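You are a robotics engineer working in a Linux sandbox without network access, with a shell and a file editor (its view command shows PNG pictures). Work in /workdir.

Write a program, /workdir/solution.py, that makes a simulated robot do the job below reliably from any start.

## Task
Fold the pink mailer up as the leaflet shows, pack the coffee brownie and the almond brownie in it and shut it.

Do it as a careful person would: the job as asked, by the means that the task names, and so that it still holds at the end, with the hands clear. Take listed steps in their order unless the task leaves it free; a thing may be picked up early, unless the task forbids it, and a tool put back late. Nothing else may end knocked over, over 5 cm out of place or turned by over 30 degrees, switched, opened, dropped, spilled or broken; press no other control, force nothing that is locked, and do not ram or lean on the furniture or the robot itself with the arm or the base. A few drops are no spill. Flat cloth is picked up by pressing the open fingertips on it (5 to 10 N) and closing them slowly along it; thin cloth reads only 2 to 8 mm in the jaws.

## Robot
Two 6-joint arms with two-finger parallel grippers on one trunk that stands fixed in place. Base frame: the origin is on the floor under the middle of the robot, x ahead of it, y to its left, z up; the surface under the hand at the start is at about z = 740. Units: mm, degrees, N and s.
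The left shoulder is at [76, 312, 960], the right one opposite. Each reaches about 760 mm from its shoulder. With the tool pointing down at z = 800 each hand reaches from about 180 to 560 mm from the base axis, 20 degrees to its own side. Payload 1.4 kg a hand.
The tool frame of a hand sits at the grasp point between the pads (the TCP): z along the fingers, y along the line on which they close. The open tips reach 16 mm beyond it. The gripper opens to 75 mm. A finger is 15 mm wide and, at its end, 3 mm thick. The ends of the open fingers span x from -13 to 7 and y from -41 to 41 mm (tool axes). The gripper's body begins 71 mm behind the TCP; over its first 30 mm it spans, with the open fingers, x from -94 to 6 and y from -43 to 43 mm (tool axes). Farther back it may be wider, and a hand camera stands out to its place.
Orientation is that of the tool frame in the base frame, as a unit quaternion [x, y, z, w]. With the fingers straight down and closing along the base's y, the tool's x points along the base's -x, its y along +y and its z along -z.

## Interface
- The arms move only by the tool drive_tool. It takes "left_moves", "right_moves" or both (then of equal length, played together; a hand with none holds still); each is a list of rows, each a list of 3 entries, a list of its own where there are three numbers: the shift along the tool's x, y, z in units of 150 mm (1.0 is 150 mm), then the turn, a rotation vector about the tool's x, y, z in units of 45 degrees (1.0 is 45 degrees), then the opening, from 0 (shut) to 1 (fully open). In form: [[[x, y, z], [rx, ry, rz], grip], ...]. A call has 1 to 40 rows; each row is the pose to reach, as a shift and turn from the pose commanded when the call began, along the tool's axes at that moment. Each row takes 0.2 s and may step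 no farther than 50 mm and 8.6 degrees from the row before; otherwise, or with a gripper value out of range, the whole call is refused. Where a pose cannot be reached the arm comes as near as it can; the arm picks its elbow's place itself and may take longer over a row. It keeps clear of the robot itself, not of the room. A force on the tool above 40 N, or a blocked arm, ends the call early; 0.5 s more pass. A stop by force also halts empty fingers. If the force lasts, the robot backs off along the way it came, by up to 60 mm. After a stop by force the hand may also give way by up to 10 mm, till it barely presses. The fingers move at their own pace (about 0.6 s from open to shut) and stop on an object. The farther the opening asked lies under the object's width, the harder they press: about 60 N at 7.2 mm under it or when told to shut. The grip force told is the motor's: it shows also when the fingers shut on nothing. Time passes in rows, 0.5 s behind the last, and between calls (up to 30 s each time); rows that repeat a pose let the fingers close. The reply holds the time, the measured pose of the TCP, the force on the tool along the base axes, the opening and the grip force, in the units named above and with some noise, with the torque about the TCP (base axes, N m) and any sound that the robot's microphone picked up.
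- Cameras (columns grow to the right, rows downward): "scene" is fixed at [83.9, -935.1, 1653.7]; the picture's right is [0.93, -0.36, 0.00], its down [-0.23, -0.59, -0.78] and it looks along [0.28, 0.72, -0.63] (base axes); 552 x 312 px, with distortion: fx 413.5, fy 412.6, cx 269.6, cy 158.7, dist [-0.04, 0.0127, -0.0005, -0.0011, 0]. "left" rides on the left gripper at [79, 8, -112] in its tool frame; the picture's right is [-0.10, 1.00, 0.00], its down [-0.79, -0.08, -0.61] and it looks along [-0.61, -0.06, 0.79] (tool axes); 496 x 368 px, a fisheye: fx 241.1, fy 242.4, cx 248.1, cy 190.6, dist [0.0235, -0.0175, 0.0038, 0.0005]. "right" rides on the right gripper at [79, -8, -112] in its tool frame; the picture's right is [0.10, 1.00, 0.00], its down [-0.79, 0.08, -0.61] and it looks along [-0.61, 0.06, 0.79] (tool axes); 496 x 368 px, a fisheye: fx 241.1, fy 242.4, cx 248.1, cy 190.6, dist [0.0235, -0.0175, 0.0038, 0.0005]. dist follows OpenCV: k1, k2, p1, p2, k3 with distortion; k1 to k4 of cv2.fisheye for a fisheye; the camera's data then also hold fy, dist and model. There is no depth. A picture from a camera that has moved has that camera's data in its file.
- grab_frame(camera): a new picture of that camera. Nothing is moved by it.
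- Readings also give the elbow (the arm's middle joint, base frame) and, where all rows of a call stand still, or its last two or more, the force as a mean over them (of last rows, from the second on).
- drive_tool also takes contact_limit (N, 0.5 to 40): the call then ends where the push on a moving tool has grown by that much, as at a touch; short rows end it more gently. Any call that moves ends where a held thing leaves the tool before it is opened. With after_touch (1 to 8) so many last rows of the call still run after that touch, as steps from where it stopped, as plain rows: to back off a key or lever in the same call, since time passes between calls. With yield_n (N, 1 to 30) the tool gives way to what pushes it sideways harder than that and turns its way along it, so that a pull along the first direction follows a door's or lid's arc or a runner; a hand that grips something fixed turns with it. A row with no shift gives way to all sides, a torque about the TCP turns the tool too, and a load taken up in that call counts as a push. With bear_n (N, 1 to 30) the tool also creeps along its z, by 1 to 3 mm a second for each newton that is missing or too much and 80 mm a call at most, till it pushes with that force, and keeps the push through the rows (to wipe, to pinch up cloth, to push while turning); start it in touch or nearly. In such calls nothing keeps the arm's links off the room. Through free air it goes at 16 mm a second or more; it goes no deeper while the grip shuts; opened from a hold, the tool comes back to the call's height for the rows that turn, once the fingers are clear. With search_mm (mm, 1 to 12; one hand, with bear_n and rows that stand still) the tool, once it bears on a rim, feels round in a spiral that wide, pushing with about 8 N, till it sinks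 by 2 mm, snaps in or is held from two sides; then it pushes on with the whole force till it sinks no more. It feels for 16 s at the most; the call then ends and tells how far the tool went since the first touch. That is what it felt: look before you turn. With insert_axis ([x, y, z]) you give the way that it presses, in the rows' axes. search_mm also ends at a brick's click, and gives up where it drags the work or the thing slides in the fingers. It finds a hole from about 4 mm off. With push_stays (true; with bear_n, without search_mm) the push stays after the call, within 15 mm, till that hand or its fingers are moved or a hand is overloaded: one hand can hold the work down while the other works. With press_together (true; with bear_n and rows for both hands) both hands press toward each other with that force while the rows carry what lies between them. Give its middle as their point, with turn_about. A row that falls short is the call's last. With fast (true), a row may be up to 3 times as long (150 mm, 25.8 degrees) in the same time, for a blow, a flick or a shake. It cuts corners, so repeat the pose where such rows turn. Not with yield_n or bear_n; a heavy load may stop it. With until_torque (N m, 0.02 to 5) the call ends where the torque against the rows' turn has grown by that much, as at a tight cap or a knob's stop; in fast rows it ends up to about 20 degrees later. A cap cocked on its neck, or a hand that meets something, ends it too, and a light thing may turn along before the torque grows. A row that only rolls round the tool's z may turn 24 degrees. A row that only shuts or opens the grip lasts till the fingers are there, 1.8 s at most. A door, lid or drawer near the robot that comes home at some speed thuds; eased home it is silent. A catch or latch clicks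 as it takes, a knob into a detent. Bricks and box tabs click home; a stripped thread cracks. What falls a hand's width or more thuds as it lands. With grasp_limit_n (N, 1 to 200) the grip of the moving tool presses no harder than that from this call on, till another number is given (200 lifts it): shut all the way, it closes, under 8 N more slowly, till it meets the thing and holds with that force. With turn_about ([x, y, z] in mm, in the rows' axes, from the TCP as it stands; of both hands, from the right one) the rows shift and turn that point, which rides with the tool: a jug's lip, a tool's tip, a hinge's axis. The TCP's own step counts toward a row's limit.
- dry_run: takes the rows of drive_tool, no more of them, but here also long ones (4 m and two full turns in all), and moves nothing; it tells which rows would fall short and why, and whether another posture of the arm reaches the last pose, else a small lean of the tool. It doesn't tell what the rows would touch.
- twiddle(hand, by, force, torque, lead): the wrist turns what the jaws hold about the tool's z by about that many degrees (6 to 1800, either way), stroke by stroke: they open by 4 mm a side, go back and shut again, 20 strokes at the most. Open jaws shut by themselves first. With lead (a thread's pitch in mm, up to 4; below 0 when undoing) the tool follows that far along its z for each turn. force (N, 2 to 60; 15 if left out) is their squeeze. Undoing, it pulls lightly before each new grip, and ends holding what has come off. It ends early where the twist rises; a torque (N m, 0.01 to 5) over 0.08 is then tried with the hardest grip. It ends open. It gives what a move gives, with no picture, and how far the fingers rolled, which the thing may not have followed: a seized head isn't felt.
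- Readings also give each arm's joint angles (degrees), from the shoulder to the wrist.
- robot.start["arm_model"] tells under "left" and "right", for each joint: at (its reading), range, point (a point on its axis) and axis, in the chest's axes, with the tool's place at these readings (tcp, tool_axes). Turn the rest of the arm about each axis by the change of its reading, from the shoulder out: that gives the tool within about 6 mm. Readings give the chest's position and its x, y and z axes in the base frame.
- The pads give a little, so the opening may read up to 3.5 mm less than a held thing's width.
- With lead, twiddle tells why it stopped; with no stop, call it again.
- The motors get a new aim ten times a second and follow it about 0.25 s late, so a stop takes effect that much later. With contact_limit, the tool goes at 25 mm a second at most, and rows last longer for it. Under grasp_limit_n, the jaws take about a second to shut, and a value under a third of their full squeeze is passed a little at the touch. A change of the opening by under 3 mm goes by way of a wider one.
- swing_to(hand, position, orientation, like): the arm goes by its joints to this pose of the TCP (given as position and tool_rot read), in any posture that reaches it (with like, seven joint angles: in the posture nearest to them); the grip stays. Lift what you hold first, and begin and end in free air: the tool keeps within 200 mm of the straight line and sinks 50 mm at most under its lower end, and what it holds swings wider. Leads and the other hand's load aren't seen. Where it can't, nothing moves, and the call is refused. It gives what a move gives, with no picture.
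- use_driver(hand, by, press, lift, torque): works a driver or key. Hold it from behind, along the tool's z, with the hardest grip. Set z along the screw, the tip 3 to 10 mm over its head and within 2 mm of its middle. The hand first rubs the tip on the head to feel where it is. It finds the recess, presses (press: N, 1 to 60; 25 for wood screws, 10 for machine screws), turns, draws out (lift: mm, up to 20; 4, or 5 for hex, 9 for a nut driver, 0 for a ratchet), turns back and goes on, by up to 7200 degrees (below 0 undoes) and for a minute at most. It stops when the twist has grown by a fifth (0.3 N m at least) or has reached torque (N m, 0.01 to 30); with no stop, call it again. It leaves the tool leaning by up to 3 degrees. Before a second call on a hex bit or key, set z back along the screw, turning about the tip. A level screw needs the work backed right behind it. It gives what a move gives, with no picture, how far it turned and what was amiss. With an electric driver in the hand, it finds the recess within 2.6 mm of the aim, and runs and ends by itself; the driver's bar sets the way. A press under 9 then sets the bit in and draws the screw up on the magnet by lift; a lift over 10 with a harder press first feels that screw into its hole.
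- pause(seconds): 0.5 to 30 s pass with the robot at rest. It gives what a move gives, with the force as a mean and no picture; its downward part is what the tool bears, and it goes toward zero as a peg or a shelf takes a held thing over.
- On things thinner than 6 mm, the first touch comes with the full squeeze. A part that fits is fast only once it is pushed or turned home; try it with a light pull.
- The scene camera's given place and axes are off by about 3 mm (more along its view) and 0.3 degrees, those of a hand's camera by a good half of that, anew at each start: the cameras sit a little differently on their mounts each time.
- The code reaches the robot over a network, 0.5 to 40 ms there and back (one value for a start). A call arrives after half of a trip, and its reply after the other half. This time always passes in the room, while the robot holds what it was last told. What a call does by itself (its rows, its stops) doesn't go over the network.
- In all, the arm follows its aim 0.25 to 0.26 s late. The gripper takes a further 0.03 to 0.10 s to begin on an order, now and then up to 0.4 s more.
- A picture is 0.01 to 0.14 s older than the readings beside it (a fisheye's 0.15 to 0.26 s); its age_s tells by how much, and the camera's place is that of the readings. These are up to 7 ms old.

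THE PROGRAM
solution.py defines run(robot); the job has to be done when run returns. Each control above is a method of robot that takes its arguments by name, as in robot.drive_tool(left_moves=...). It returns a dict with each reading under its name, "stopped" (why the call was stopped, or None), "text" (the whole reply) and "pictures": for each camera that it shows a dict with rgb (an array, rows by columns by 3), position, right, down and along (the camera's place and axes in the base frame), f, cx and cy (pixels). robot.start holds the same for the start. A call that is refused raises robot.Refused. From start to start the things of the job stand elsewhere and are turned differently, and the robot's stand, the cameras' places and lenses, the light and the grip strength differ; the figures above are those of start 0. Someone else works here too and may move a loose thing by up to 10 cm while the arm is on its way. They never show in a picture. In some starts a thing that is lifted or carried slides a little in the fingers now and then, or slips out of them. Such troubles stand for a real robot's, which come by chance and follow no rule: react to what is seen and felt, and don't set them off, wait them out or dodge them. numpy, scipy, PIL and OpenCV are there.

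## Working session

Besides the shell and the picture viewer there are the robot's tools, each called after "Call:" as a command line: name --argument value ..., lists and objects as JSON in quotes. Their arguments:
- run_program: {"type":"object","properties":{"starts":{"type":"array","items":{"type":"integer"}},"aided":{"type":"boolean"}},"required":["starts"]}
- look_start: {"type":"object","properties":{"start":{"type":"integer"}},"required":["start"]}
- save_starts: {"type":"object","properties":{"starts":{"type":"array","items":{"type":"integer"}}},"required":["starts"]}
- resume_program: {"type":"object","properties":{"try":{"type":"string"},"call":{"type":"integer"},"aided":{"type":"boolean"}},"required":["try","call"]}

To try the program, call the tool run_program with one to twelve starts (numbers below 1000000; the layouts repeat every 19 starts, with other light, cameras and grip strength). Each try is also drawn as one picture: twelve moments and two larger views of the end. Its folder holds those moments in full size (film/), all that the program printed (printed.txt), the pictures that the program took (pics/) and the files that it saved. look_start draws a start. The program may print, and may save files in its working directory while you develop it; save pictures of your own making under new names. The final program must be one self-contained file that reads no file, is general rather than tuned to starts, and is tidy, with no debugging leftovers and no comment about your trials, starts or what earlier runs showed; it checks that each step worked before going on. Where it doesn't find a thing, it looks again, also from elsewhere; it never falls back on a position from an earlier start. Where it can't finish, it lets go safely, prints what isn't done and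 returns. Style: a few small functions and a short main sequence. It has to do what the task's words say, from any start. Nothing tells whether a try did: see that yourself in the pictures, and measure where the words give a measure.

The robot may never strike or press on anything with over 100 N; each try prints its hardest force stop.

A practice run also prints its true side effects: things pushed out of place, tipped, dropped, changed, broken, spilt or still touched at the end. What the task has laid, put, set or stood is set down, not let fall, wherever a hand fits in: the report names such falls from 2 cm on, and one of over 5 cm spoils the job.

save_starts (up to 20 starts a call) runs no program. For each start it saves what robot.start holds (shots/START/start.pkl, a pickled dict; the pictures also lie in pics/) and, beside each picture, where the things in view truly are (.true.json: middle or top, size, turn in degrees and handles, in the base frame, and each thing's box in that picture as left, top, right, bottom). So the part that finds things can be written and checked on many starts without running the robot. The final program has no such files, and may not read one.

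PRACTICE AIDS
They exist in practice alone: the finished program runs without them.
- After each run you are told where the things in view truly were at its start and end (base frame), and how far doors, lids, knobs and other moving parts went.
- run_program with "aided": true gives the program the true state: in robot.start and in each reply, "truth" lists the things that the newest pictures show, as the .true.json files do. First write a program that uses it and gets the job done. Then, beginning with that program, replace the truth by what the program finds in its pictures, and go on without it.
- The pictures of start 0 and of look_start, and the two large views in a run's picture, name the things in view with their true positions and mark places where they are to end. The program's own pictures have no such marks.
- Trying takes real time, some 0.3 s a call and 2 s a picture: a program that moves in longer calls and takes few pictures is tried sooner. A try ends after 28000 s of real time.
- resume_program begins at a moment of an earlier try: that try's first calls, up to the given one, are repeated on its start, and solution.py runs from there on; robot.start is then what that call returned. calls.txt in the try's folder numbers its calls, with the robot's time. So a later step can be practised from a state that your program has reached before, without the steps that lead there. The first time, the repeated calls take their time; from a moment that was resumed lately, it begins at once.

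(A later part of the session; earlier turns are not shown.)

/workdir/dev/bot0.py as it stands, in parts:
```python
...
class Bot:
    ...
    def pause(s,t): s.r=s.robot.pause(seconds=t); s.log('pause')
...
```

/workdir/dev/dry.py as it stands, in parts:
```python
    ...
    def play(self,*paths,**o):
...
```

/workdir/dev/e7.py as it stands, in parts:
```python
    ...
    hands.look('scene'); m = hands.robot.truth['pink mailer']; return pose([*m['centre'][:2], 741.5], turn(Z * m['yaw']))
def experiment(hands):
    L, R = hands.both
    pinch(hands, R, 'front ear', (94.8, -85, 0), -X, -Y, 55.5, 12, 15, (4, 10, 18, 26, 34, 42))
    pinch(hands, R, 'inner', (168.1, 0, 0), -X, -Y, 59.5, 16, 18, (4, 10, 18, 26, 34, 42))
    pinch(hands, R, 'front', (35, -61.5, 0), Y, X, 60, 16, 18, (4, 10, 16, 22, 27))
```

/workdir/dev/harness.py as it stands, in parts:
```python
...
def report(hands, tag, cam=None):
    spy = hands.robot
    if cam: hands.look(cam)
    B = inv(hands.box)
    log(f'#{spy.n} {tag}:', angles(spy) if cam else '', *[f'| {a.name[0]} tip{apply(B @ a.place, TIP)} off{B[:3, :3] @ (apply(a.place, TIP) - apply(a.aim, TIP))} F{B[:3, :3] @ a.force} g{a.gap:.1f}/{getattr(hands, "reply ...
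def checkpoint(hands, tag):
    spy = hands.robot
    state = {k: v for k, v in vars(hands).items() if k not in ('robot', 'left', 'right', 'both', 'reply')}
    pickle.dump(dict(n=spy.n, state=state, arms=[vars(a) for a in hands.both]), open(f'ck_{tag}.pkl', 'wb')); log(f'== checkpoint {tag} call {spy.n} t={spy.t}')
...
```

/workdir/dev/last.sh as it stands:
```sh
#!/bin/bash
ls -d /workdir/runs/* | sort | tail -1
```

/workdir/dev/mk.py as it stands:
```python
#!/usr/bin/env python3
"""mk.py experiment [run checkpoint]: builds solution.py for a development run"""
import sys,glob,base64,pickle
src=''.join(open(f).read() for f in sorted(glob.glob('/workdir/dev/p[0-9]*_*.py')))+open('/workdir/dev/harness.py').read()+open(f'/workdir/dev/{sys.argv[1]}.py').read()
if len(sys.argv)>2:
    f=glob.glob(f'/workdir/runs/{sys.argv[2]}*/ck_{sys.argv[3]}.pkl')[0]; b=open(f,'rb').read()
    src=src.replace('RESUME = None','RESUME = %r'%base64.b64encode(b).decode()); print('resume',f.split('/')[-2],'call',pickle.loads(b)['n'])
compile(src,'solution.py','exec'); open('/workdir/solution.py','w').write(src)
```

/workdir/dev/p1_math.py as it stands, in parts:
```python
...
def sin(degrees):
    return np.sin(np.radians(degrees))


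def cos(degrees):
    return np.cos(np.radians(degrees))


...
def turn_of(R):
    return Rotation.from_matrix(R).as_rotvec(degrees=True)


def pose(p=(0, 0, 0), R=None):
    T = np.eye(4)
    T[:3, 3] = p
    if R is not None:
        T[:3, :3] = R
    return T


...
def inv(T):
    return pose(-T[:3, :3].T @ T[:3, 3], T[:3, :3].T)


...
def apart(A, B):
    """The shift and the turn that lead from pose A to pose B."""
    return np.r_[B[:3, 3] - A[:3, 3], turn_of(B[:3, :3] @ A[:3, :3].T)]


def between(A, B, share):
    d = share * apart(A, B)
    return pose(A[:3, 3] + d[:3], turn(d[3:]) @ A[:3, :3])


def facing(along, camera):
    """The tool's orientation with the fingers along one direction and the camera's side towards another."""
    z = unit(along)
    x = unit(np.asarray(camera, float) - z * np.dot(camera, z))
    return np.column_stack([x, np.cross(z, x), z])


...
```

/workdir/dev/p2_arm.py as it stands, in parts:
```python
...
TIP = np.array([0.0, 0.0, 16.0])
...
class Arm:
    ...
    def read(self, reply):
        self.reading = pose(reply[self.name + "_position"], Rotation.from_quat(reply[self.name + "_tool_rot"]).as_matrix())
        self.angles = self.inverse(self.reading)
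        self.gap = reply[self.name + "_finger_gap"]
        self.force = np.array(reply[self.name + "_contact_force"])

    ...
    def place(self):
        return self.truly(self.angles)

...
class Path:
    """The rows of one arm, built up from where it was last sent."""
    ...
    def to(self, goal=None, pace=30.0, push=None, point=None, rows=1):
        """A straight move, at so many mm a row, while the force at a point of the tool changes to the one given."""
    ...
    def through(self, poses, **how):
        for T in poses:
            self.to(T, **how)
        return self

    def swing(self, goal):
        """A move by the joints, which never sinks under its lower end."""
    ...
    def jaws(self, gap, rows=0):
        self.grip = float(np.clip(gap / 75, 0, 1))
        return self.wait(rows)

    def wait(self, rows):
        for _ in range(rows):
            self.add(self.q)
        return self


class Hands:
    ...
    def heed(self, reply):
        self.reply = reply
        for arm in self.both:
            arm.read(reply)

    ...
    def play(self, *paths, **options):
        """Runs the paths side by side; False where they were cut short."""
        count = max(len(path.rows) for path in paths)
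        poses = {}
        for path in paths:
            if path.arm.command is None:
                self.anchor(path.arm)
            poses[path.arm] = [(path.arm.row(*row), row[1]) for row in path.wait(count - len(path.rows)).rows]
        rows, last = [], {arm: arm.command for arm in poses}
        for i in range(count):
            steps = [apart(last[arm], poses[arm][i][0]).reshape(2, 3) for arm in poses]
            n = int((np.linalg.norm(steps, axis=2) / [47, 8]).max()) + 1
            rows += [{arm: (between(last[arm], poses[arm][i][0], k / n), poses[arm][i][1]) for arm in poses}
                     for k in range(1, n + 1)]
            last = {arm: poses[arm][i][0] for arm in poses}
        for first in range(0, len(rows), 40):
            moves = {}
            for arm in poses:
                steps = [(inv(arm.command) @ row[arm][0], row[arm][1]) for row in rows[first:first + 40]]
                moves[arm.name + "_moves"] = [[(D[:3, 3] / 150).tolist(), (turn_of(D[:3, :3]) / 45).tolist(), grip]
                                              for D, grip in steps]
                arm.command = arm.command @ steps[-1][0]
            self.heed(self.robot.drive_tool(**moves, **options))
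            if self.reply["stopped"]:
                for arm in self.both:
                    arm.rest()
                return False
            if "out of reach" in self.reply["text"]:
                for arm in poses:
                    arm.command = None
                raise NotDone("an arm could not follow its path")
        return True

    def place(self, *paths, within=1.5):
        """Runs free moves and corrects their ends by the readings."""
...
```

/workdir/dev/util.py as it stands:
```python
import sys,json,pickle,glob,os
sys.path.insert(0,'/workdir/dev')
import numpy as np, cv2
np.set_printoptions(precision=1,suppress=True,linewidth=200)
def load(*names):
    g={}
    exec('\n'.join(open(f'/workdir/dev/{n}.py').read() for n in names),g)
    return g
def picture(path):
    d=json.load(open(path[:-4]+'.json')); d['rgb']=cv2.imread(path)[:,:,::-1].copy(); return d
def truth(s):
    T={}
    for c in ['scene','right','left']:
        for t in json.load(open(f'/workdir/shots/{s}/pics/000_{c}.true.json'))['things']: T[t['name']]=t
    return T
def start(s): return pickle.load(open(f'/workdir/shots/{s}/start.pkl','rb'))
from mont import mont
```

Call:
resume_program --try "005_start17" --call 47 --aided true

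```text
start 17: the program ran to its end; ended at 166 s after 65 calls; force stops 0; side effects: none; picture: runs/012_start17/film.png
truly, at the start (base frame, mm): pink mailer middle [384.0, -31.0, 741.0], turned -90.0 degrees; coffee brownie middle [540.0, 257.0, 750.0], turned 69.0 degrees; pink mailer inside top [388.0, -31.0, 743.0], turned -90.0 degrees; almond brownie middle [364.0, -406.0, 750.0], turned -140.0 degrees; pink mailer right front ear middle [293.0, -154.0, 741.0], turned to -0.0 degrees (shut 90.0, open 0.0); pink mailer right outer wall middle [385.0, -161.0, 741.0], turned to 0.0 degrees (shut 90.0, open 0.0); pink mailer right wall top middle [385.0, -196.0, 741.0], turned to 0.0 degrees (shut 90.0, open 0.0); pink mailer right inner wall middle [385.0, -231.0, 741.0], turned to 0.0 degrees (shut 90.0, open 0.0); pink mailer front wall middle [291.0, -32.0, 741.0], turned to 0.0 degrees (shut 90.0, open 0.0); pink mailer right back ear middle [476.0, -153.0, 741.0], turned to 0.0 degrees (shut 90.0, open 0.0); pink mailer back wall middle [477.0, -31.0, 741.0], turned to -0.0 degrees (shut 90.0, open 0.0); pink mailer left front ear middle [291.0, 90.0, 741.0], turned to -0.0 degrees (shut 90.0, open 0.0); pink mailer left outer wall middle [383.0, 99.0, 741.0], turned to 0.0 degrees (shut 90.0, open 0.0); pink mailer right lid wing middle [570.0, -141.0, 741.0], turned to 0.0 degrees (shut 90.0, open 0.0); pink mailer left inner wall middle [382.0, 168.0, 741.0], turned to 0.0 degrees (shut 90.0, open 0.0); pink mailer lid middle [568.0, -30.0, 741.0], turned to -0.0 degrees (shut 90.0, open 0.0)
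truly, at the end (base frame, mm): pink mailer middle [383.0, -33.0, 742.0], turned -89.0 degrees; coffee brownie middle [540.0, 257.0, 750.0], turned 69.0 degrees; pink mailer inside top [387.0, -33.0, 743.0], turned -89.0 degrees; almond brownie middle [364.0, -406.0, 750.0], turned -140.0 degrees; pink mailer front wall middle [291.0, -35.0, 746.0], turned to 8.5 degrees (shut 90.0, open 0.0); pink mailer right front ear middle [296.0, -156.0, 754.0], turned to 18.1 degrees (shut 90.0, open 0.0); pink mailer right outer wall middle [386.0, -163.0, 742.0], turned to 0.2 degrees (shut 90.0, open 0.0); pink mailer left front ear middle [289.0, 87.0, 746.0], turned to 0.0 degrees (shut 90.0, open 0.0); pink mailer right wall top middle [387.0, -198.0, 742.0], turned to -0.7 degrees (shut 90.0, open 0.0); pink mailer right inner wall middle [388.0, -230.0, 751.0], turned to 18.4 degrees (shut 90.0, open 0.0); pink mailer back wall middle [476.0, -31.0, 742.0], turned to -0.0 degrees (shut 90.0, open 0.0); pink mailer left outer wall middle [380.0, 97.0, 742.0], turned to 0.1 degrees (shut 90.0, open 0.0); pink mailer right back ear middle [478.0, -153.0, 742.0], turned to 0.1 degrees (shut 90.0, open 0.0); pink mailer left wall top middle [379.0, 132.0, 742.0], turned to 0.0 degrees (shut 90.0, open 0.0); pink mailer left back ear middle [472.0, 92.0, 742.0], turned to 0.0 degrees (shut 90.0, open 0.0); pink mailer left inner wall middle [378.0, 166.0, 742.0], turned to 0.0 degrees (shut 90.0, open 0.0)
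truly, parts that move: pink mailer right front ear turns from 90 (shut) to 0 (open) degrees: -0 at the start, -0 to 43.7 on the way, 18.1 at the end; pink mailer right outer wall turns from 90 (shut) to 0 (open) degrees: 0 at the start, -0.4 to 0.3 on the way, 0.2 at the end; pink mailer right wall top turns from 90 (shut) to 0 (open) degrees: 0 at the start, -0.7 to 1.2 on the way, -0.7 at the end; pink mailer right inner wall turns from 90 (shut) to 0 (open) degrees: 0 at the start, 0 to 43.3 on the way, 18.4 at the end; pink mailer front wall turns from 90 (shut) to 0 (open) degrees: 0 at the start, 0 to 28.2 on the way, 8.5 at the end; pink mailer right back ear turns from 90 (shut) to 0 (open) degrees: 0 at the start, 0 to 0.1 on the way, 0.1 at the end; pink mailer back wall turns from 90 (shut) to 0 (open) degrees: -0 at the start, -0 to -0 on the way, -0 at the end; pink mailer left front ear turns from 90 (shut) to 0 (open) degrees: -0 at the start, -0 to -0 on the way, 0 at the end
```

```bash
cd /workdir; cat $(dev/last.sh)/log.txt
```

```text
#54 front ear squeezed:  box[384.0, -32.0, 742.0] -89.0 tilt 0 | r tip[126.1 -87.5  -0.6] off[ 2.3 -0.9 -0.5] F[ 1.2 -0.6 19.3] g54.4/11N
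#56 roll 4: Rfe=6 box[384.0, -32.0, 742.0] -89.0 tilt 0 | r tip[126.1 -86.9   2.3] off[ 0.9 -0.8 -0.8] F[ 2.7 -2.3 16.4] g54.2/10N
#58 roll 10: Rfe=12 box[384.0, -32.0, 742.0] -89.0 tilt 0 | r tip[124.8 -87.    5.9] off[ 1.2 -0.1  0.1] F[ 3.3 -2.3 16. ] g54.2/9N
#60 roll 18: Rfe=20 box[384.0, -32.0, 742.0] -89.0 tilt 0 | r tip[123.3 -86.8   9.7] off[0.6 0.1 0.2] F[ 4.4 -1.8 16.5] g54.2/9N
#62 roll 26: Rfe=28 box[384.0, -32.0, 742.0] -89.0 tilt 0 | r tip[121.  -87.2  13.2] off[-0.2 -0.2  0.1] F[ 2.9 -3.8 15.8] g54.1/9N
#64 roll 34: Rfe=36 box[384.0, -32.0, 742.0] -89.0 tilt 0 | r tip[118.  -87.4  16.4] off[-1.2 -0.5 -0.1] F[ 3.5 -2.5 17.1] g54.1/8N
#66 roll 42: Rfe=44 box[384.0, -32.0, 742.0] -89.0 tilt 0 | r tip[115.  -87.6  19.1] off[-1.9 -0.7 -0.4] F[ 3.8 -2.9 16.9] g53.9/7N
#68 opened: Rfe=18 box[384.0, -32.0, 742.0] -89.0 tilt 0 | r tip[121.5 -87.6  28.2] off[ 4.7 -0.7  8.7] F[ 1.6 -1.7  7.6] g71.2/0N
#70 away: Rfe=18 box[384.0, -32.0, 742.0] -89.0 tilt 0 | r tip[117.8 -82.8  94.5] off[1.3 4.3 0.3] F[-0.5  0.5 -2.5] g71.7/0N
#76 inner squeezed: Rfe=18 box[384.0, -34.0, 742.0] -89.0 tilt 0 | r tip[200.8  -1.8  -1. ] off[ 1.9  0.1 -0.7] F[ 0.8 -0.6 20.6] g61.9/10N
#78 roll 4: Rfe=18 Riw=5 box[384.0, -34.0, 742.0] -89.0 tilt 0 | r tip[201.6  -1.    2. ] off[ 0.4  0.4 -1.2] F[ 2.8 -2.7 18.4] g60.9/12N
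#80 roll 10: Rfe=18 Riw=11 Rwt=1 box[384.0, -34.0, 742.0] -89.0 tilt 0 | r tip[200.6  -1.    5.6] off[ 1.7  0.9 -0.5] F[ 2.8 -3.6 19.8] g60.7/11N
#82 roll 18: Rfe=18 Riw=19 Rwt=1 box[384.0, -34.0, 742.0] -89.0 tilt 0 | r tip[199.7  -1.   10.3] off[1.9 0.9 0.1] F[ 1.8  0.1 18.5] g57.5/9N
#84 roll 26: Rfe=18 Riw=27 Rwt=1 box[384.0, -34.0, 742.0] -89.0 tilt 0 | r tip[197.1  -1.2  13.9] off[ 0.8  0.7 -0.2] F[ 3.2 -3.6 19.2] g57.5/10N
#86 roll 34: Rfe=18 Riw=35 Rwt=1 box[384.0, -34.0, 742.0] -89.0 tilt 0 | r tip[194.   -1.4  17.1] off[-0.3  0.5 -0.5] F[ 2.8 -2.8 19.1] g57.5/10N
#88 roll 42: Rfe=18 Riw=43 Rwt=1 box[384.0, -34.0, 742.0] -89.0 tilt 0 | r tip[190.5  -1.8  20.2] off[-1.1  0.2 -0.7] F[ 2.2 -3.1 20.2] g57.3/18N
#90 opened: Rfe=18 Riw=18 Rwt=-1 box[384.0, -33.0, 742.0] -89.0 tilt 0 | r tip[196.3  -1.5  28. ] off[4.7 0.3 7.2] F[ 1.8 -1.7  6. ] g71.7/0N
#92 away: Rfe=18 Riw=18 Rwt=-1 box[384.0, -33.0, 742.0] -89.0 tilt 0 | r tip[194.4   1.4  99.6] off[3.1 3.4 4.1] F[ 0.5 -0.3 -2.4] g72.2/0N
#97 front squeezed: Rfe=18 Riw=18 Rwt=-1 box[385.0, -33.0, 742.0] -89.0 tilt 0 | r tip[ 37.6 -95.   -0.7] off[ 0.8 -2.2 -0.4] F[ 0.1  0.1 19.4] g62.2/16N
#99 roll 4: F=6 Rfe=18 Riw=18 Rwt=-1 box[385.0, -33.0, 742.0] -89.0 tilt 0 | r tip[ 36.6 -95.    2.5] off[ 1.5 -0.7 -0.7] F[ 0.8 -4.5 19.1] g61.4/11N
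#101 roll 10: F=12 Rfe=18 Riw=18 Rwt=-1 box[385.0, -33.0, 741.0] -89.0 tilt 0 | r tip[ 36.3 -94.    5.7] off[-0.6 -1.6 -0.5] F[ 1.5 -4.8 18.9] g61.2/10N
#103 roll 16: F=18 Rfe=18 Riw=18 Rwt=-1 box[385.0, -33.0, 741.0] -89.0 tilt 0 | r tip[ 36.3 -93.3   9.1] off[-0.7 -1.5 -0.2] F[ 1.9 -4.7 19.8] g60.2/13N
#105 roll 22: F=24 Rfe=18 Riw=18 Rwt=-1 box[385.0, -33.0, 741.0] -89.0 tilt 0 | r tip[ 36.1 -91.8  12.2] off[-0.9 -1.  -0. ] F[ 1.6 -5.9 19.6] g60.0/11N
#107 roll 27: F=28 Rfe=18 Riw=18 Rwt=-1 box[385.0, -33.0, 741.0] -89.0 tilt 0 | r tip[ 36.1 -90.4  14.2] off[-0.9 -0.8 -0.4] F[ 2.3 -4.8 20.1] g59.8/10N
  #108 STOPPED stopped in row 5 (right hand): the held thing left the tool; the commanded pose is now the measured one
#109 opened: F=8 Rfe=18 Riw=18 Rwt=-1 box[383.0, -33.0, 742.0] -89.0 tilt 0 | r tip[  39.5 -107.7   27.8] off[0. 0. 0.] F[ 1.1 -1.5  0.5] g53.7/0N
#111 away: F=8 Rfe=18 Riw=18 Rwt=-1 box[383.0, -33.0, 742.0] -89.0 tilt 0 | r tip[  36.3 -104.6   95.6] off[-2.8  3.3 -7.1] F[-1.1  0.3 -1.2] g71.7/0N
wall 128 sim 165.7
```

```bash
cd /workdir
cat > dev/e8.py <<'E'
def at(hands, p, along=-Z, camera=-Y, tip=TIP):
    R = facing(along, camera); return hands.box @ pose(np.asarray(p, float) - R @ tip, R)
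DRY = False
def pinch(hands, R, name, crease, inward, cam, width, squeeze, press, top):
    crease = np.array(crease)
    def span(roll, gap, z=1.5, d=0):
        along = -inward * sin(roll) - Z * cos(roll); s = np.sign(facing(along, cam)[:, 1] @ inward)
        tip = np.array([-2, s * gap / 2, 16]); return at(hands, crease + inward * d + Z * z, along, cam, tip), tip
    d = (72 - width) / 2 - 1.5
    T, tip = span(-2, 72, 6, d)
    hands.place(Path(R).jaws(72).swing(pose(Z * 70) @ T).to(T))
    for stroke in range(5):
        hands.play(Path(R).to(span(-2, 72, 1, d)[0], pace=1.2).to(push=-Z * press * .5, point=tip).wait(1))
        hands.play(Path(R).jaws(width + 1, 3).to(push=-Z * press).jaws(width - 6, 4), grasp_limit_n=squeeze)
        gap = width - 6
        while R.gap < gap + 3 and gap > 0 and not DRY:
            T, tip = span(-2, gap, 1, 0); gap = max(0, gap - 9)
            hands.play(Path(R).jaws(gap).to(T, point=tip, rows=2).wait(1))
        report(hands, name + ' squeezed', 'right')
        if R.gap < 8 or DRY and stroke: break
        hands.play(Path(R).to(span(top, R.gap, 1, -1.5)[0], point=span(0, R.gap)[1], pace=10).wait(1)); report(hands, f'roll {top}', 'right')
        hands.play(Path(R).jaws(72, 3)); T, tip = span(-2, 72, 6, d)
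        hands.play(Path(R).to(push=[0, 0, 0]).to(span(top * .6, 72, 8, d)[0]))
        hands.place(Path(R).to(T)); report(hands, 'opened', 'right')
    checkpoint(hands, name)
    hands.play(Path(R).to(push=-Z * 6).jaws(30, 4)); report(hands, 'let go at 90', 'right')
    for roll in (25, 50):
        hands.play(Path(R).jaws(0, 4).to(span(0, 3, 15, 1.5)[0]).to(span(0, 3, 15, 1.5)[0]).wait(1), grasp_limit_n=40)
        return
def experiment(hands):
    L, R = hands.both
    pinch(hands, R, 'ear', (94.8, -90, 0), -X, -Y, 55.5, 14, 16, 50)
E
python3 - <<'E'
s=open('/workdir/dev/e8.py').read()
a=s.index("    hands.play(Path(R).to(push=-Z * 6).jaws(30, 4))"); b=s.index("def experiment")
s=s[:a]+"""    hands.play(Path(R).jaws(72, 3)); hands.play(Path(R).to(push=[0, 0, 0]).to(span(0, 0, 70, 0)[0])); report(hands, 'let go at 90', 'right')
    hold = lambda a, r=38: at(hands, crease + (Z * sin(a) - inward * cos(a)) * r, inward * cos(a) - Z * sin(a), cam)
    for a in (115, 140):
        rest = max(55, hands.robot.truth['right front ear']['now']) if not DRY else 55
        hands.place(Path(R).jaws(50).to(hold(rest, 75)).to(hold(rest, 25)))
        hands.play(Path(R).jaws(0, 5), grasp_limit_n=40)
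        hands.play(Path(R).to(push=-Z * 4, point=TIP).through([hold(b, 25) for b in np.linspace(rest, a, 8)], pace=10).wait(2)); report(hands, f'bent {a}', 'right')
        hands.play(Path(R).through([hold(b, 25) for b in np.linspace(a, a - 35, 4)], pace=10).jaws(60, 3).to(push=[0, 0, 0]).to(hold(a - 45, 75)).wait(1)); report(hands, f'let go', 'right')
    hands.robot.pause(seconds=20); report(hands, 'later', 'right')
"""+s[b:]
s=s.replace("DRY = False\n","DRY = globals().get('DRY')\n")
open('/workdir/dev/e8.py','w').write(s)
E
python3 dev/mk.py e8 005 cal; python3 dev/dry.py 17
```

```text
resume 005_start17 call 47
  ! pinch hands.play(Path(R).to(push=-Z * 4, point=TIP).through([hold(b, 25) for {'limit': (0, 29)} of 33 [ 49.  70.  63.  85. 120.  61.]
  ! pinch hands.play(Path(R).through([hold(b, 25) for b in np.linspace(a, a - 35 {'limit': (0, 0)} of 20 [ 34.  26. 108.  51.  94.  34.]
dry ok, time 53
```

```bash
cd /workdir; sed -i 's/for a in (115, 140)/for a in (112, 135)/' dev/e8.py; python3 dev/mk.py e8 005 cal; python3 dev/dry.py 17
```

```text
resume 005_start17 call 47
dry ok, time 51
```

Call:
resume_program --try "005_start17" --call 47 --aided true

```text
start 17: the program ran to its end; ended at 205 s after 78 calls; force stops 1, the hardest at 40 N; side effects: post box right front ear is still touched; picture: runs/013_start17/film.png
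truly, at the start (base frame, mm): pink mailer middle [384.0, -31.0, 741.0], turned -90.0 degrees; coffee brownie middle [540.0, 257.0, 750.0], turned 69.0 degrees; pink mailer inside top [388.0, -31.0, 743.0], turned -90.0 degrees; almond brownie middle [364.0, -406.0, 750.0], turned -140.0 degrees; pink mailer right front ear middle [293.0, -154.0, 741.0], turned to -0.0 degrees (shut 90.0, open 0.0); pink mailer right outer wall middle [385.0, -161.0, 741.0], turned to 0.0 degrees (shut 90.0, open 0.0); pink mailer right wall top middle [385.0, -196.0, 741.0], turned to 0.0 degrees (shut 90.0, open 0.0); pink mailer right inner wall middle [385.0, -231.0, 741.0], turned to 0.0 degrees (shut 90.0, open 0.0); pink mailer front wall middle [291.0, -32.0, 741.0], turned to 0.0 degrees (shut 90.0, open 0.0); pink mailer right back ear middle [476.0, -153.0, 741.0], turned to 0.0 degrees (shut 90.0, open 0.0); pink mailer back wall middle [477.0, -31.0, 741.0], turned to -0.0 degrees (shut 90.0, open 0.0); pink mailer left front ear middle [291.0, 90.0, 741.0], turned to -0.0 degrees (shut 90.0, open 0.0); pink mailer left outer wall middle [383.0, 99.0, 741.0], turned to 0.0 degrees (shut 90.0, open 0.0); pink mailer right lid wing middle [570.0, -141.0, 741.0], turned to 0.0 degrees (shut 90.0, open 0.0); pink mailer left inner wall middle [382.0, 168.0, 741.0], turned to 0.0 degrees (shut 90.0, open 0.0); pink mailer lid middle [568.0, -30.0, 741.0], turned to -0.0 degrees (shut 90.0, open 0.0)
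truly, at the end (base frame, mm): pink mailer middle [385.0, -35.0, 742.0], turned -89.0 degrees; coffee brownie middle [540.0, 257.0, 750.0], turned 69.0 degrees; pink mailer inside top [389.0, -35.0, 744.0], turned -89.0 degrees; almond brownie middle [364.0, -406.0, 750.0], turned -140.0 degrees; pink mailer right front ear middle [294.0, -122.0, 768.0], turned to 108.6 degrees (shut 90.0, open 0.0); pink mailer front wall middle [292.0, -36.0, 742.0], turned to -1.1 degrees (shut 90.0, open 0.0); pink mailer right outer wall middle [387.0, -165.0, 742.0], turned to 0.0 degrees (shut 90.0, open 0.0); pink mailer right wall top middle [387.0, -200.0, 742.0], turned to -0.0 degrees (shut 90.0, open 0.0); pink mailer right inner wall middle [388.0, -234.0, 742.0], turned to -0.0 degrees (shut 90.0, open 0.0); pink mailer right back ear middle [478.0, -156.0, 742.0], turned to 0.2 degrees (shut 90.0, open 0.0); pink mailer back wall middle [478.0, -34.0, 742.0], turned to 0.1 degrees (shut 90.0, open 0.0); pink mailer left front ear middle [292.0, 86.0, 742.0], turned to 0.1 degrees (shut 90.0, open 0.0); pink mailer left outer wall middle [384.0, 95.0, 742.0], turned to 0.0 degrees (shut 90.0, open 0.0); pink mailer left wall top middle [383.0, 130.0, 742.0], turned to 0.0 degrees (shut 90.0, open 0.0); pink mailer left back ear middle [475.0, 89.0, 742.0], turned to 0.1 degrees (shut 90.0, open 0.0); pink mailer right lid wing middle [572.0, -143.0, 742.0], turned to 0.2 degrees (shut 90.0, open 0.0)
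truly, parts that move: pink mailer right front ear turns from 90 (shut) to 0 (open) degrees: -0 at the start, -0 to 135.9 on the way, 108.6 at the end; pink mailer right outer wall turns from 90 (shut) to 0 (open) degrees: 0 at the start, 0 to 0.3 on the way, 0 at the end; pink mailer right wall top turns from 90 (shut) to 0 (open) degrees: 0 at the start, 0 to 0 on the way, -0 at the end; pink mailer right inner wall turns from 90 (shut) to 0 (open) degrees: 0 at the start, 0 to 0 on the way, -0 at the end; pink mailer front wall turns from 90 (shut) to 0 (open) degrees: 0 at the start, -1.1 to 0 on the way, -1.1 at the end; pink mailer right back ear turns from 90 (shut) to 0 (open) degrees: 0 at the start, 0 to 0.2 on the way, 0.2 at the end; pink mailer back wall turns from 90 (shut) to 0 (open) degrees: -0 at the start, -0.1 to 0.1 on the way, 0.1 at the end; pink mailer left front ear turns from 90 (shut) to 0 (open) degrees: -0 at the start, -0 to 0.1 on the way, 0.1 at the end
^^^^^^^^^^^^^^^^^^^^^^^^^^^^^^^^^^^^^^^^^^^^^^^^^^^^^^^^^^^^^^^^^^^^^^^^^^^^^^^^^^^^^^^^^^^^^^^^
  File "solution.py", line 345, in play
    self.heed(self.robot.drive_tool(**moves, **options))
              ~~~~~~~~~~~~~~~~~~~~~^^^^^^^^^^^^^^^^^^^^
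  File "solution.py", line 558, in call
    r = getattr(s.robot, name)(**k); s.n += 1; s.note(r)
           ~~~~~~~~~~~~^^
Refused: row 16 steps farther than a row can; nothing moved
```

```bash
cd /workdir; cat $(dev/last.sh)/log.txt
```

```text
#53 ear squeezed:  box[384.0, -32.0, 742.0] -90.0 tilt 0 | r tip[124.6 -91.1  -0.5] off[ 0.7  0.6 -0.4] F[ 1.4 -0.4 19.7] g57.1/14N
  #54 STOPPED stopped in row 10 (right hand): the force on the tool passed its limit at 40 N (the readings are from after th
#55 roll 50: Rfe=8 box[385.0, -29.0, 742.0] -90.0 tilt 0 | r tip[120.6 -91.9  16.5] off[0. 0. 0.] F[-3.1  1.1 -1.2] g48.5/0N
#61 opened: Rfe=7 box[385.0, -27.0, 742.0] -90.0 tilt 0 | r tip[122.1 -93.4   3.1] off[-0.2 -0.4 -1.4] F[-1.2  0.2 -3.8] g71.6/0N
#64 ear squeezed: Rfe=7 box[384.0, -30.0, 742.0] -90.0 tilt 0 | r tip[122.3 -92.   -0.7] off[-1.6 -0.3 -0.6] F[-0.2 -2.3 21.4] g55.9/13N
#66 roll 50: Rfe=59 box[384.0, -30.0, 742.0] -90.0 tilt 0 | r tip[110.1 -92.7  21.6] off[-5.9 -1.9 -0.9] F[-0.8 -0.9 17.8] g52.2/17N
#73 opened: Rfe=27 box[384.0, -30.0, 742.0] -90.0 tilt 0 | r tip[122.2 -88.8   5. ] off[-1.4  3.1  0.1] F[-0.6 -0.8 -2.7] g72.2/0N
#76 ear squeezed: Rfe=27 box[382.0, -34.0, 742.0] -89.0 tilt 0 | r tip[122.3 -87.9  -0.7] off[-1.6  3.8 -0.5] F[ 0.1 -0.6 21.2] g53.2/11N
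#78 roll 50: Rfe=80 box[383.0, -34.0, 742.0] -89.0 tilt 0 | r tip[109.5 -88.4  19.1] off[-5.6  2.5 -2.4] F[ 2.1 -2.6 17.3] g48.8/0N
#85 opened: Rfe=39 box[382.0, -34.0, 742.0] -89.0 tilt 0 | r tip[123.9 -91.8   2.2] off[ 0.4  0.1 -2.7] F[ 1.5 -3.   1.8] g71.7/0N
#90 ear squeezed: Rfe=58 box[380.0, -41.0, 742.0] -88.0 tilt 0 | r tip[116.3 -87.3   0.1] off[ 1.3  4.6 -0.2] F[ 3.3 -1.8 17.2] g37.1/0N
#92 roll 50: Rfe=112 box[381.0, -41.0, 742.0] -88.0 tilt 0 | r tip[103.9 -88.6  12.1] off[-4.3  3.4 -3. ] F[ 4.5 -3.5 17. ] g29.9/0N
#99 opened: Rfe=55 box[380.0, -41.0, 742.0] -88.0 tilt 0 | r tip[122.7 -89.3   4.9] off[-1.2  2.5  0.1] F[-0.5  0.  -2.7] g72.4/0N
#106 ear squeezed: Rfe=97 box[379.0, -48.0, 742.0] -87.0 tilt 0 | r tip[108.6 -86.8   0.3] off[ 2.6  5.2 -0.4] F[ 4.4 -2.1 18. ] g17.7/16N
#108 roll 50: Rfe=136 box[379.0, -48.0, 742.0] -87.0 tilt 0 | r tip[ 99.3 -88.5   5.2] off[-2.5  3.7 -2.4] F[ 5.2 -4.3 16.5] g12.2/0N
#114 opened: Rfe=70 box[377.0, -48.0, 742.0] -87.0 tilt 0 | r tip[123.3 -91.    4.6] off[-0.6  0.9 -0.3] F[-1.1 -1.6  2.4] g71.6/0N
== checkpoint ear call 114 t=190.9
#117 let go at 90: Rfe=70 box[377.0, -48.0, 742.0] -87.0 tilt 0 | r tip[ 96.3 -83.3  72.8] off[0.2 7.6 2.8] F[ 1.8  0.2 -1.6] g71.6/0N
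#124 bent 112: F=-1 Rfe=109 box[385.0, -35.0, 742.0] -89.0 tilt 0 | r tip[ 91.6 -84.1  23.9] off[6.3 5.7 0.6] F[ 2.9 -3.3  3.3] g2.4/36N
Traceback (most recent call last):
  File "solution.py", line 603, in run
    try: experiment(hands)
         ~~~~~~~~~~^^^^^^^
  File "solution.py", line 642, in experiment
    pinch(hands, R, 'ear', (94.8, -90, 0), -X, -Y, 55.5, 14, 16, 50)
    ~~~~~^^^^^^^^^^^^^^^^^^^^^^^^^^^^^^^^^^^^^^^^^^^^^^^^^^^^^^^^^^^
  File "solution.py", line 638, in pinch
    hands.play(Path(R).through([hold(b, 25) for b in np.linspace(a, a - 35, 4)], pace=10).jaws(60, 3).to(push=[0, 0, 0]).to(hold(a - 45, 75)).wait(1)); report(hands, f'let go', 'right')
    ~~~~~~~~~~^^^^^^^^^^^^^^^^^^^^^^^^^^^^^^^^^^^^^^^^^^^^^^^^^^^^^^^^^^^^^^^^^^^^^^^^^^^^^^^^^^^^^^^^^^^^^^^^^^^^^^^^^^^^^^^^^^^^^^^^^^^^^^^^^^^^^^^^
  File "solution.py", line 345, in play
    self.heed(self.robot.drive_tool(**moves, **options))
              ~~~~~~~~~~~~~~~~~~~~~^^^^^^^^^^^^^^^^^^^^
  File "solution.py", line 558, in call
    r = getattr(s.robot, name)(**k); s.n += 1; s.note(r)
Refused: row 16 steps farther than a row can; nothing moved

wall 214 sim 205.0
```

```bash
cd /workdir
python3 - <<'E'
s=open('/workdir/dev/p2_arm.py').read()
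a=s.index("        rows, last = [], {arm: arm.command for arm in poses}"); b=s.index("            self.heed(self.robot.drive_tool(**moves, **options))")
s=s[:a]+"""        rows, last = [], {arm: arm.command for arm in poses}
        for i in range(count):
            steps = [apart(last[arm], poses[arm][i][0]).reshape(2, 3) for arm in poses]
            n = int((np.linalg.norm(steps, axis=2) / [47, 7]).max()) + 1
            rows += [{arm: (between(last[arm], poses[arm][i][0], k / n), poses[arm][i][1]) for arm in poses}
                     for k in range(1, n + 1)]
            last = {arm: poses[arm][i][0] for arm in poses}
        while rows:
            moves = {arm.name + "_moves": [] for arm in poses}
            while rows and all(len(m) < 40 and (not m or np.linalg.norm(m[-1][1]) < 2.3) for m in moves.values()):
                last = rows.pop(0)
                for arm, (T, grip) in last.items():
                    D = inv(arm.command) @ T
                    moves[arm.name + "_moves"].append([(D[:3, 3] / 150).tolist(), (turn_of(D[:3, :3]) / 45).tolist(), grip])
            for arm in poses:
                arm.command = last[arm][0]
"""+s[b:]
open('/workdir/dev/p2_arm.py','w').write(s)
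E
cat > dev/e9.py <<'E'
def at(hands, p, along=-Z, camera=-Y, tip=TIP):
    R = facing(along, camera); return hands.box @ pose(np.asarray(p, float) - R @ tip, R)
DRY = globals().get('DRY')
def pinch(hands, R, name, crease, inward, cam, width, squeeze, press, top):
    crease = np.array(crease)
    def span(roll, gap, z=1.5, d=0):
        along = -inward * sin(roll) - Z * cos(roll); s = np.sign(facing(along, cam)[:, 1] @ inward)
        tip = np.array([-2, s * gap / 2, 16]); return at(hands, crease + inward * d + Z * z, along, cam, tip), tip
    d = (72 - width) / 2 - 1.5
    T, tip = span(-2, 72, 6, d)
    hands.place(Path(R).jaws(72).swing(pose(Z * 70) @ T).to(T))
    hands.play(Path(R).to(span(-2, 72, 1, d)[0], pace=1.2).to(push=-Z * press * .5, point=tip).wait(1))
    hands.play(Path(R).jaws(width + 1, 3).to(push=-Z * press).jaws(width - 6, 4), grasp_limit_n=squeeze); report(hands, name + ' squeezed')
    T, tip = span(top, width, 1, -1.5)
    hands.play(Path(R).to(T, point=tip, pace=6).wait(1)); report(hands, f'roll {top}', 'right')
    hands.play(Path(R).jaws(72, 3))
    hands.play(Path(R).to(push=[0, 0, 0]).to(span(top * .5, 72, 30, d)[0])); report(hands, 'opened', 'right')
def experiment(hands):
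    L, R = hands.both; B = hands.box[:3, :3]
    pinch(hands, R, 'front', (60, -61.5, 0), Y, X, 60, 20, 18, 36)
    checkpoint(hands, 'lifted')
    gap, K = 40, 10
    hold = lambda z: at(hands, (-25, 30, z), (.5, 0, -1), -Y)
    def sweep(a, out=0):
        tilt = np.clip(90 - a, 0, 28); along = Y * sin(tilt) - Z * cos(tilt) - X * .6; s = -np.sign(facing(along, X)[:, 1] @ Y); tip = np.array([2, s * gap / 2, 16])
        ray = lambda b: -Y * cos(b) + Z * sin(b)
        p = np.array([45, -61.5, 0]) + 63 * ray(a) - 13 * ray(max(a, 90 - tilt)) + 1.5 * ray(a - 90) - Y * out
        return at(hands, p, along, X, tip), tip
    hands.place(Path(R).jaws(gap).to(pose(Z * 30) @ sweep(15, 14)[0]).to(sweep(15, 14)[0]), Path(L).jaws(0).swing(hold(100)).to(hold(6)))
    hands.play(Path(L).to(hold(1.5), pace=1.2).to(push=-Z * 18, point=TIP).wait(1)); report(hands, 'hold', 'right')
    checkpoint(hands, 'hold')
    peak = 36
    for a in (15, 30, 45, 60, 75, 90, 105, 120, 135, 150, 165):
        peak = max(a, peak); F = K * max(0, a - .56 * peak + 6) / (63 if a < 62 else 51) * (Y * sin(a) + Z * cos(a))
        T, tip = sweep(a)
        hands.play(Path(R).to(T, push=B @ F, point=tip, pace=4).wait(2), Path(L).to(push=B @ (-Y * F[1] * .7 - Z * 18), rows=4)); report(hands, f'sweep {a} {F}', 'right')
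    hands.robot.pause(seconds=20)
    for a in (150, 120, 90, 70):
        F = K * max(0, a - .56 * peak + 6) / 51 * (Y * sin(a) + Z * cos(a)); T, tip = sweep(a)
        hands.play(Path(R).to(T, push=B @ F, point=tip, pace=6).wait(2), Path(L).to(push=B @ (-Y * F[1] * .7 - Z * 18), rows=4)); report(hands, f'back {a} {F}', 'right')
E
python3 dev/mk.py e9 005 cal; python3 dev/dry.py 17
```

```text
resume 005_start17 call 47
  ! experiment hands.place(Path(R).jaws(gap).to(pose(Z * 30) @ sweep(15, 14)[0]).to(s {'trunk': (2, 10)} of 21
  ! experiment hands.play(Path(L).to(hold(1.5), pace=1.2).to(push=-Z * 18, point=TIP) {'trunk': (2, 0)} of 12
  ! experiment hands.play(Path(R).to(T, push=B @ F, point=tip, pace=4).wait(2), Path( {'trunk': (4, 0)} of 6
dry ok, time 54
```

```bash
cd /workdir; sed -i 's/np.clip(90 - a, 0, 28); along = Y \* sin(tilt) - Z \* cos(tilt) - X \* .6/np.clip(90 - a, 0, 25); along = Y * sin(tilt) - Z * cos(tilt) - X * .45/' dev/e9.py; python3 dev/mk.py e9 005 cal; python3 dev/dry.py 17
```

```text
resume 005_start17 call 47
  ! experiment hands.place(Path(R).jaws(gap).to(pose(Z * 30) @ sweep(15, 14)[0]).to(s {'trunk': (8, 9)} of 21
  ! experiment hands.play(Path(L).to(hold(1.5), pace=1.2).to(push=-Z * 18, point=TIP) {'trunk': (8, 0)} of 12
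  ! experiment hands.play(Path(R).to(T, push=B @ F, point=tip, pace=4).wait(2), Path( {'trunk': (10, 0)} of 6
  ! experiment hands.play(Path(R).to(T, push=B @ F, point=tip, pace=4).wait(2), Path( {'arms': (15, 3)} of 6
  ! experiment hands.play(Path(R).to(T, push=B @ F, point=tip, pace=4).wait(2), Path( {'arms': (8, 3)} of 6
  ! experiment hands.play(Path(R).to(T, push=B @ F, point=tip, pace=6).wait(2), Path( {'arms': (11, 0)} of 5
dry ok, time 53
```

Call:
resume_program --try "005_start17" --call 47 --aided true

```text
start 17: the program ran to its end; ended at 170 s after 48 calls; force stops 0; side effects: post box is still touched; picture: runs/014_start17/film.png
truly, at the start (base frame, mm): pink mailer middle [384.0, -31.0, 741.0], turned -90.0 degrees; coffee brownie middle [540.0, 257.0, 750.0], turned 69.0 degrees; pink mailer inside top [388.0, -31.0, 743.0], turned -90.0 degrees; almond brownie middle [364.0, -406.0, 750.0], turned -140.0 degrees; pink mailer right front ear middle [293.0, -154.0, 741.0], turned to -0.0 degrees (shut 90.0, open 0.0); pink mailer right outer wall middle [385.0, -161.0, 741.0], turned to 0.0 degrees (shut 90.0, open 0.0); pink mailer right wall top middle [385.0, -196.0, 741.0], turned to 0.0 degrees (shut 90.0, open 0.0); pink mailer right inner wall middle [385.0, -231.0, 741.0], turned to 0.0 degrees (shut 90.0, open 0.0); pink mailer front wall middle [291.0, -32.0, 741.0], turned to 0.0 degrees (shut 90.0, open 0.0); pink mailer right back ear middle [476.0, -153.0, 741.0], turned to 0.0 degrees (shut 90.0, open 0.0); pink mailer back wall middle [477.0, -31.0, 741.0], turned to -0.0 degrees (shut 90.0, open 0.0); pink mailer left front ear middle [291.0, 90.0, 741.0], turned to -0.0 degrees (shut 90.0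, open 0.0); pink mailer left outer wall middle [383.0, 99.0, 741.0], turned to 0.0 degrees (shut 90.0, open 0.0); pink mailer right lid wing middle [570.0, -141.0, 741.0], turned to 0.0 degrees (shut 90.0, open 0.0); pink mailer left inner wall middle [382.0, 168.0, 741.0], turned to 0.0 degrees (shut 90.0, open 0.0); pink mailer lid middle [568.0, -30.0, 741.0], turned to -0.0 degrees (shut 90.0, open 0.0)
truly, at the end (base frame, mm): pink mailer middle [384.0, -32.0, 741.0], turned -89.0 degrees; coffee brownie middle [540.0, 257.0, 750.0], turned 69.0 degrees; pink mailer inside top [388.0, -32.0, 743.0], turned -89.0 degrees; almond brownie middle [364.0, -406.0, 750.0], turned -140.0 degrees; pink mailer front wall middle [302.0, -33.0, 765.0], turned to 48.9 degrees (shut 90.0, open 0.0); pink mailer back wall middle [477.0, -31.0, 741.0], turned to 0.0 degrees (shut 90.0, open 0.0); pink mailer right front ear middle [304.0, -156.0, 764.0], turned to 0.0 degrees (shut 90.0, open 0.0); pink mailer left outer wall middle [382.0, 98.0, 742.0], turned to 0.0 degrees (shut 90.0, open 0.0); pink mailer left back ear middle [474.0, 91.0, 742.0], turned to 0.0 degrees (shut 90.0, open 0.0); pink mailer right outer wall middle [386.0, -162.0, 742.0], turned to 0.1 degrees (shut 90.0, open 0.0); pink mailer left wall top middle [382.0, 133.0, 742.0], turned to -0.0 degrees (shut 90.0, open 0.0); pink mailer left front ear middle [301.0, 89.0, 764.0], turned to -0.0 degrees (shut 90.0, open 0.0); pink mailer right wall top middle [386.0, -197.0, 742.0], turned to -0.0 degrees (shut 90.0, open 0.0); pink mailer lid middle [568.0, -30.0, 742.0], turned to 0.0 degrees (shut 90.0, open 0.0); pink mailer right back ear middle [477.0, -153.0, 742.0], turned to 0.0 degrees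 (shut 90.0, open 0.0); pink mailer left inner wall middle [381.0, 167.0, 742.0], turned to -0.0 degrees (shut 90.0, open 0.0)
truly, parts that move: pink mailer right front ear turns from 90 (shut) to 0 (open) degrees: -0 at the start, -0 to -0 on the way, 0 at the end; pink mailer right outer wall turns from 90 (shut) to 0 (open) degrees: 0 at the start, 0 to 0.1 on the way, 0.1 at the end; pink mailer right wall top turns from 90 (shut) to 0 (open) degrees: 0 at the start, 0 to 0 on the way, -0 at the end; pink mailer right inner wall turns from 90 (shut) to 0 (open) degrees: 0 at the start, 0 to 0 on the way, -0 at the end; pink mailer front wall turns from 90 (shut) to 0 (open) degrees: 0 at the start, 0 to 61.9 on the way, 48.9 at the end; pink mailer right back ear turns from 90 (shut) to 0 (open) degrees: 0 at the start, 0 to 0 on the way, 0 at the end; pink mailer back wall turns from 90 (shut) to 0 (open) degrees: -0 at the start, -0.1 to -0 on the way, 0 at the end; pink mailer left front ear turns from 90 (shut) to 0 (open) degrees: -0 at the start, -0 to -0 on the way, -0 at the end
```

```bash
cd /workdir; cat $(dev/last.sh)/log.txt
```

```text
#53 front squeezed:  | r tip[ 62.  -96.1  -0.9] off[ 0.3 -3.4 -0.9] F[-0.1 -1.9 21.6] g62.4/16N
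#55 roll 36: F=38 box[384.0, -31.0, 741.0] -90.0 tilt 0 | r tip[ 61.4 -88.   18.2] off[-0.8 -1.1 -0.4] F[ 2.  -5.7 20.2] g59.5/16N
#58 opened: F=12 box[384.0, -32.0, 742.0] -90.0 tilt 0 | r tip[ 63.7 -89.1  43. ] off[0.3 1.1 2.2] F[-3.7  4.5 -0.4] g72.4/0N
== checkpoint lifted call 58 t=105.8
#64 hold: F=12 box[384.0, -32.0, 741.0] -90.0 tilt 0 | l tip[-27.8  27.   -0.5] off[-2.7 -2.9 -1.9] F[-3.1 -4.9 21.4] g0.0/45N | r tip[  39.1 -113.5   12.2] off[-3.9 -0.2 -0.2] F[ 1.7 -0.9  1.7] g40.5/0N
== checkpoint hold call 64 t=118.2
#66 sweep 15 [0.  0.  0.1]: F=12 box[384.0, -32.0, 741.0] -90.0 tilt 0 | l tip[-27.9  27.   -0.3] off[-2.8 -3.  -1.8] F[-2.3 -2.3 21.1] g0.0/45N | r tip[  40.2 -102.6   12.7] off[-1.5 -1.9  0.1] F[ 1.  -3.4  1.2] g40.5/0N
#68 sweep 30 [0.  1.3 2.2]: F=25 box[384.0, -32.0, 741.0] -90.0 tilt 0 | l tip[-26.7  25.7  -0.3] off[-1.7 -4.3 -1.7] F[-2.6 -2.5 20.2] g0.0/45N | r tip[ 40.  -97.3  26.8] off[-3.2 -3.7 -0.6] F[-0.9 -3.5 -5.3] g40.6/1N
#70 sweep 45 [0.  2.9 2.9]: F=39 box[384.0, -32.0, 741.0] -89.0 tilt 0 | l tip[-26.4  25.2  -0.4] off[-1.5 -4.9 -1.8] F[-2.2 -1.7 20.5] g0.0/46N | r tip[ 40.5 -88.3  39.9] off[-2.6 -4.5 -1. ] F[-0.3 -5.6 -6.1] g40.8/3N
#72 sweep 60 [0.  4.5 2.6]: F=62 box[384.0, -32.0, 741.0] -89.0 tilt 0 | l tip[-26.8  24.6  -0.4] off[-1.9 -5.6 -1.9] F[-1.7  1.6 20.4] g0.0/46N | r tip[ 39.9 -68.2  54.7] off[-3.2  2.7  3.5] F[ 0.9 -4.4 -4.4] g40.6/2N
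#74 sweep 75 [0.  7.4 2. ]: F=49 box[384.0, -32.0, 741.0] -89.0 tilt 0 | l tip[-28.1  21.6  -1.7] off[-3.2 -8.7 -3.1] F[-1.4  2.5 20.5] g0.0/46N | r tip[27.9 -5.  89.2] off[-15.1  51.6  35. ] F[ 1.  -3.3  0.6] g40.5/0N
#76 sweep 90 [0.  8.9 0. ]: F=49 box[384.0, -32.0, 741.0] -89.0 tilt 0 | l tip[-28.5  20.9  -1.6] off[-3.6 -9.4 -3.1] F[-1.4  2.8 19.5] g0.0/46N | r tip[31.  28.7 79.7] off[-12.1  71.6  28.8] F[ 1.5 -5.6  0.9] g40.5/0N
#78 sweep 105 [ 0.   9.9 -2.6]: F=49 box[384.0, -32.0, 741.0] -89.0 tilt 0 | l tip[-28.3  20.8  -1.6] off[-3.5 -9.6 -3. ] F[-2.   2.4 20.8] g0.0/46N | r tip[33.8 45.3 76.4] off[-9.3 75.2 26.9] F[ 1.6 -5.7  0.5] g40.5/0N
#80 sweep 120 [ 0.  10.  -5.8]: F=49 box[384.0, -32.0, 741.0] -89.0 tilt 0 | l tip[-28.5  20.6  -1.7] off[-3.8 -9.9 -3.2] F[-1.9  2.9 20.1] g0.0/46N | r tip[38.1 54.2 63.2] off[-5.  71.9 18.3] F[ 3.  -5.   0.3] g40.5/0N
#82 sweep 135 [ 0.   9.1 -9.1]: F=49 box[384.0, -32.0, 741.0] -89.0 tilt 0 | l tip[-28.3  20.8  -1.6] off[-3.6 -9.8 -3.1] F[-1.6  2.5 19.2] g0.0/46N | r tip[42.9 56.1 44.3] off[-0.2 63.2  7.1] F[ 2.2 -4.8  0.4] g40.5/0N
#84 sweep 150 [  0.    7.1 -12.2]: F=49 box[384.0, -32.0, 741.0] -89.0 tilt 0 | l tip[-27.7  22.3  -1. ] off[-3.  -8.4 -2.5] F[-1.1  2.2 19.7] g0.0/46N | r tip[47.8 50.8 20.7] off[ 4.7 49.6 -6.5] F[ 1.7 -4.6  1.5] g40.5/0N
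#86 sweep 165 [  0.    4.  -14.9]: F=49 box[384.0, -32.0, 741.0] -89.0 tilt 0 | l tip[-26.4  24.9  -0.3] off[-1.8 -5.9 -1.9] F[-1.7  0.2 20.4] g0.0/46N | r tip[51.6 41.8  6.5] off[ 8.4 35.4 -8.7] F[ 2.  -4.9  5.1] g40.3/0N
#89 back 150 [  0.    6.2 -10.8]: F=49 box[384.0, -32.0, 741.0] -89.0 tilt 0 | l tip[-26.9  23.3  -0.3] off[-2.4 -7.5 -1.8] F[-2.8  0.7 20.7] g0.0/46N | r tip[53.4 42.1 17.6] off[ 7.9 39.7 -9.2] F[-1.9  3.5 -2.5] g40.5/0N
#91 back 120 [ 0.   5.7 -3.3]: F=49 box[384.0, -32.0, 741.0] -89.0 tilt 0 | l tip[-26.8  23.5  -0.3] off[-2.3 -7.4 -1.8] F[-2.2 -0.3 20.2] g0.0/45N | r tip[43.  32.7 55.7] off[ 0.2 50.6 10.7] F[-2.1  4.6 -1.3] g40.5/0N
#93 back 90 [0.  0.7 0. ]: F=49 box[384.0, -32.0, 741.0] -89.0 tilt 0 | l tip[-26.2  25.7  -0.2] off[-1.7 -5.3 -1.8] F[-1.5  0.  20.2] g0.0/46N | r tip[ 39.9 -24.3  55.4] off[-3.2 18.6  4.6] F[-1.9  5.  -2.7] g40.5/0N
#95 back 70 [0. 0. 0.]: F=49 box[384.0, -32.0, 741.0] -89.0 tilt 0 | l tip[-26.5  26.3  -0.2] off[-2.  -4.7 -1.8] F[-1.  -1.  20.5] g0.0/45N | r tip[ 40.5 -56.1  57.8] off[-2.6  5.3  3.6] F[-2.7  3.8 -1.4] g40.5/0N
wall 144 sim 169.5
```

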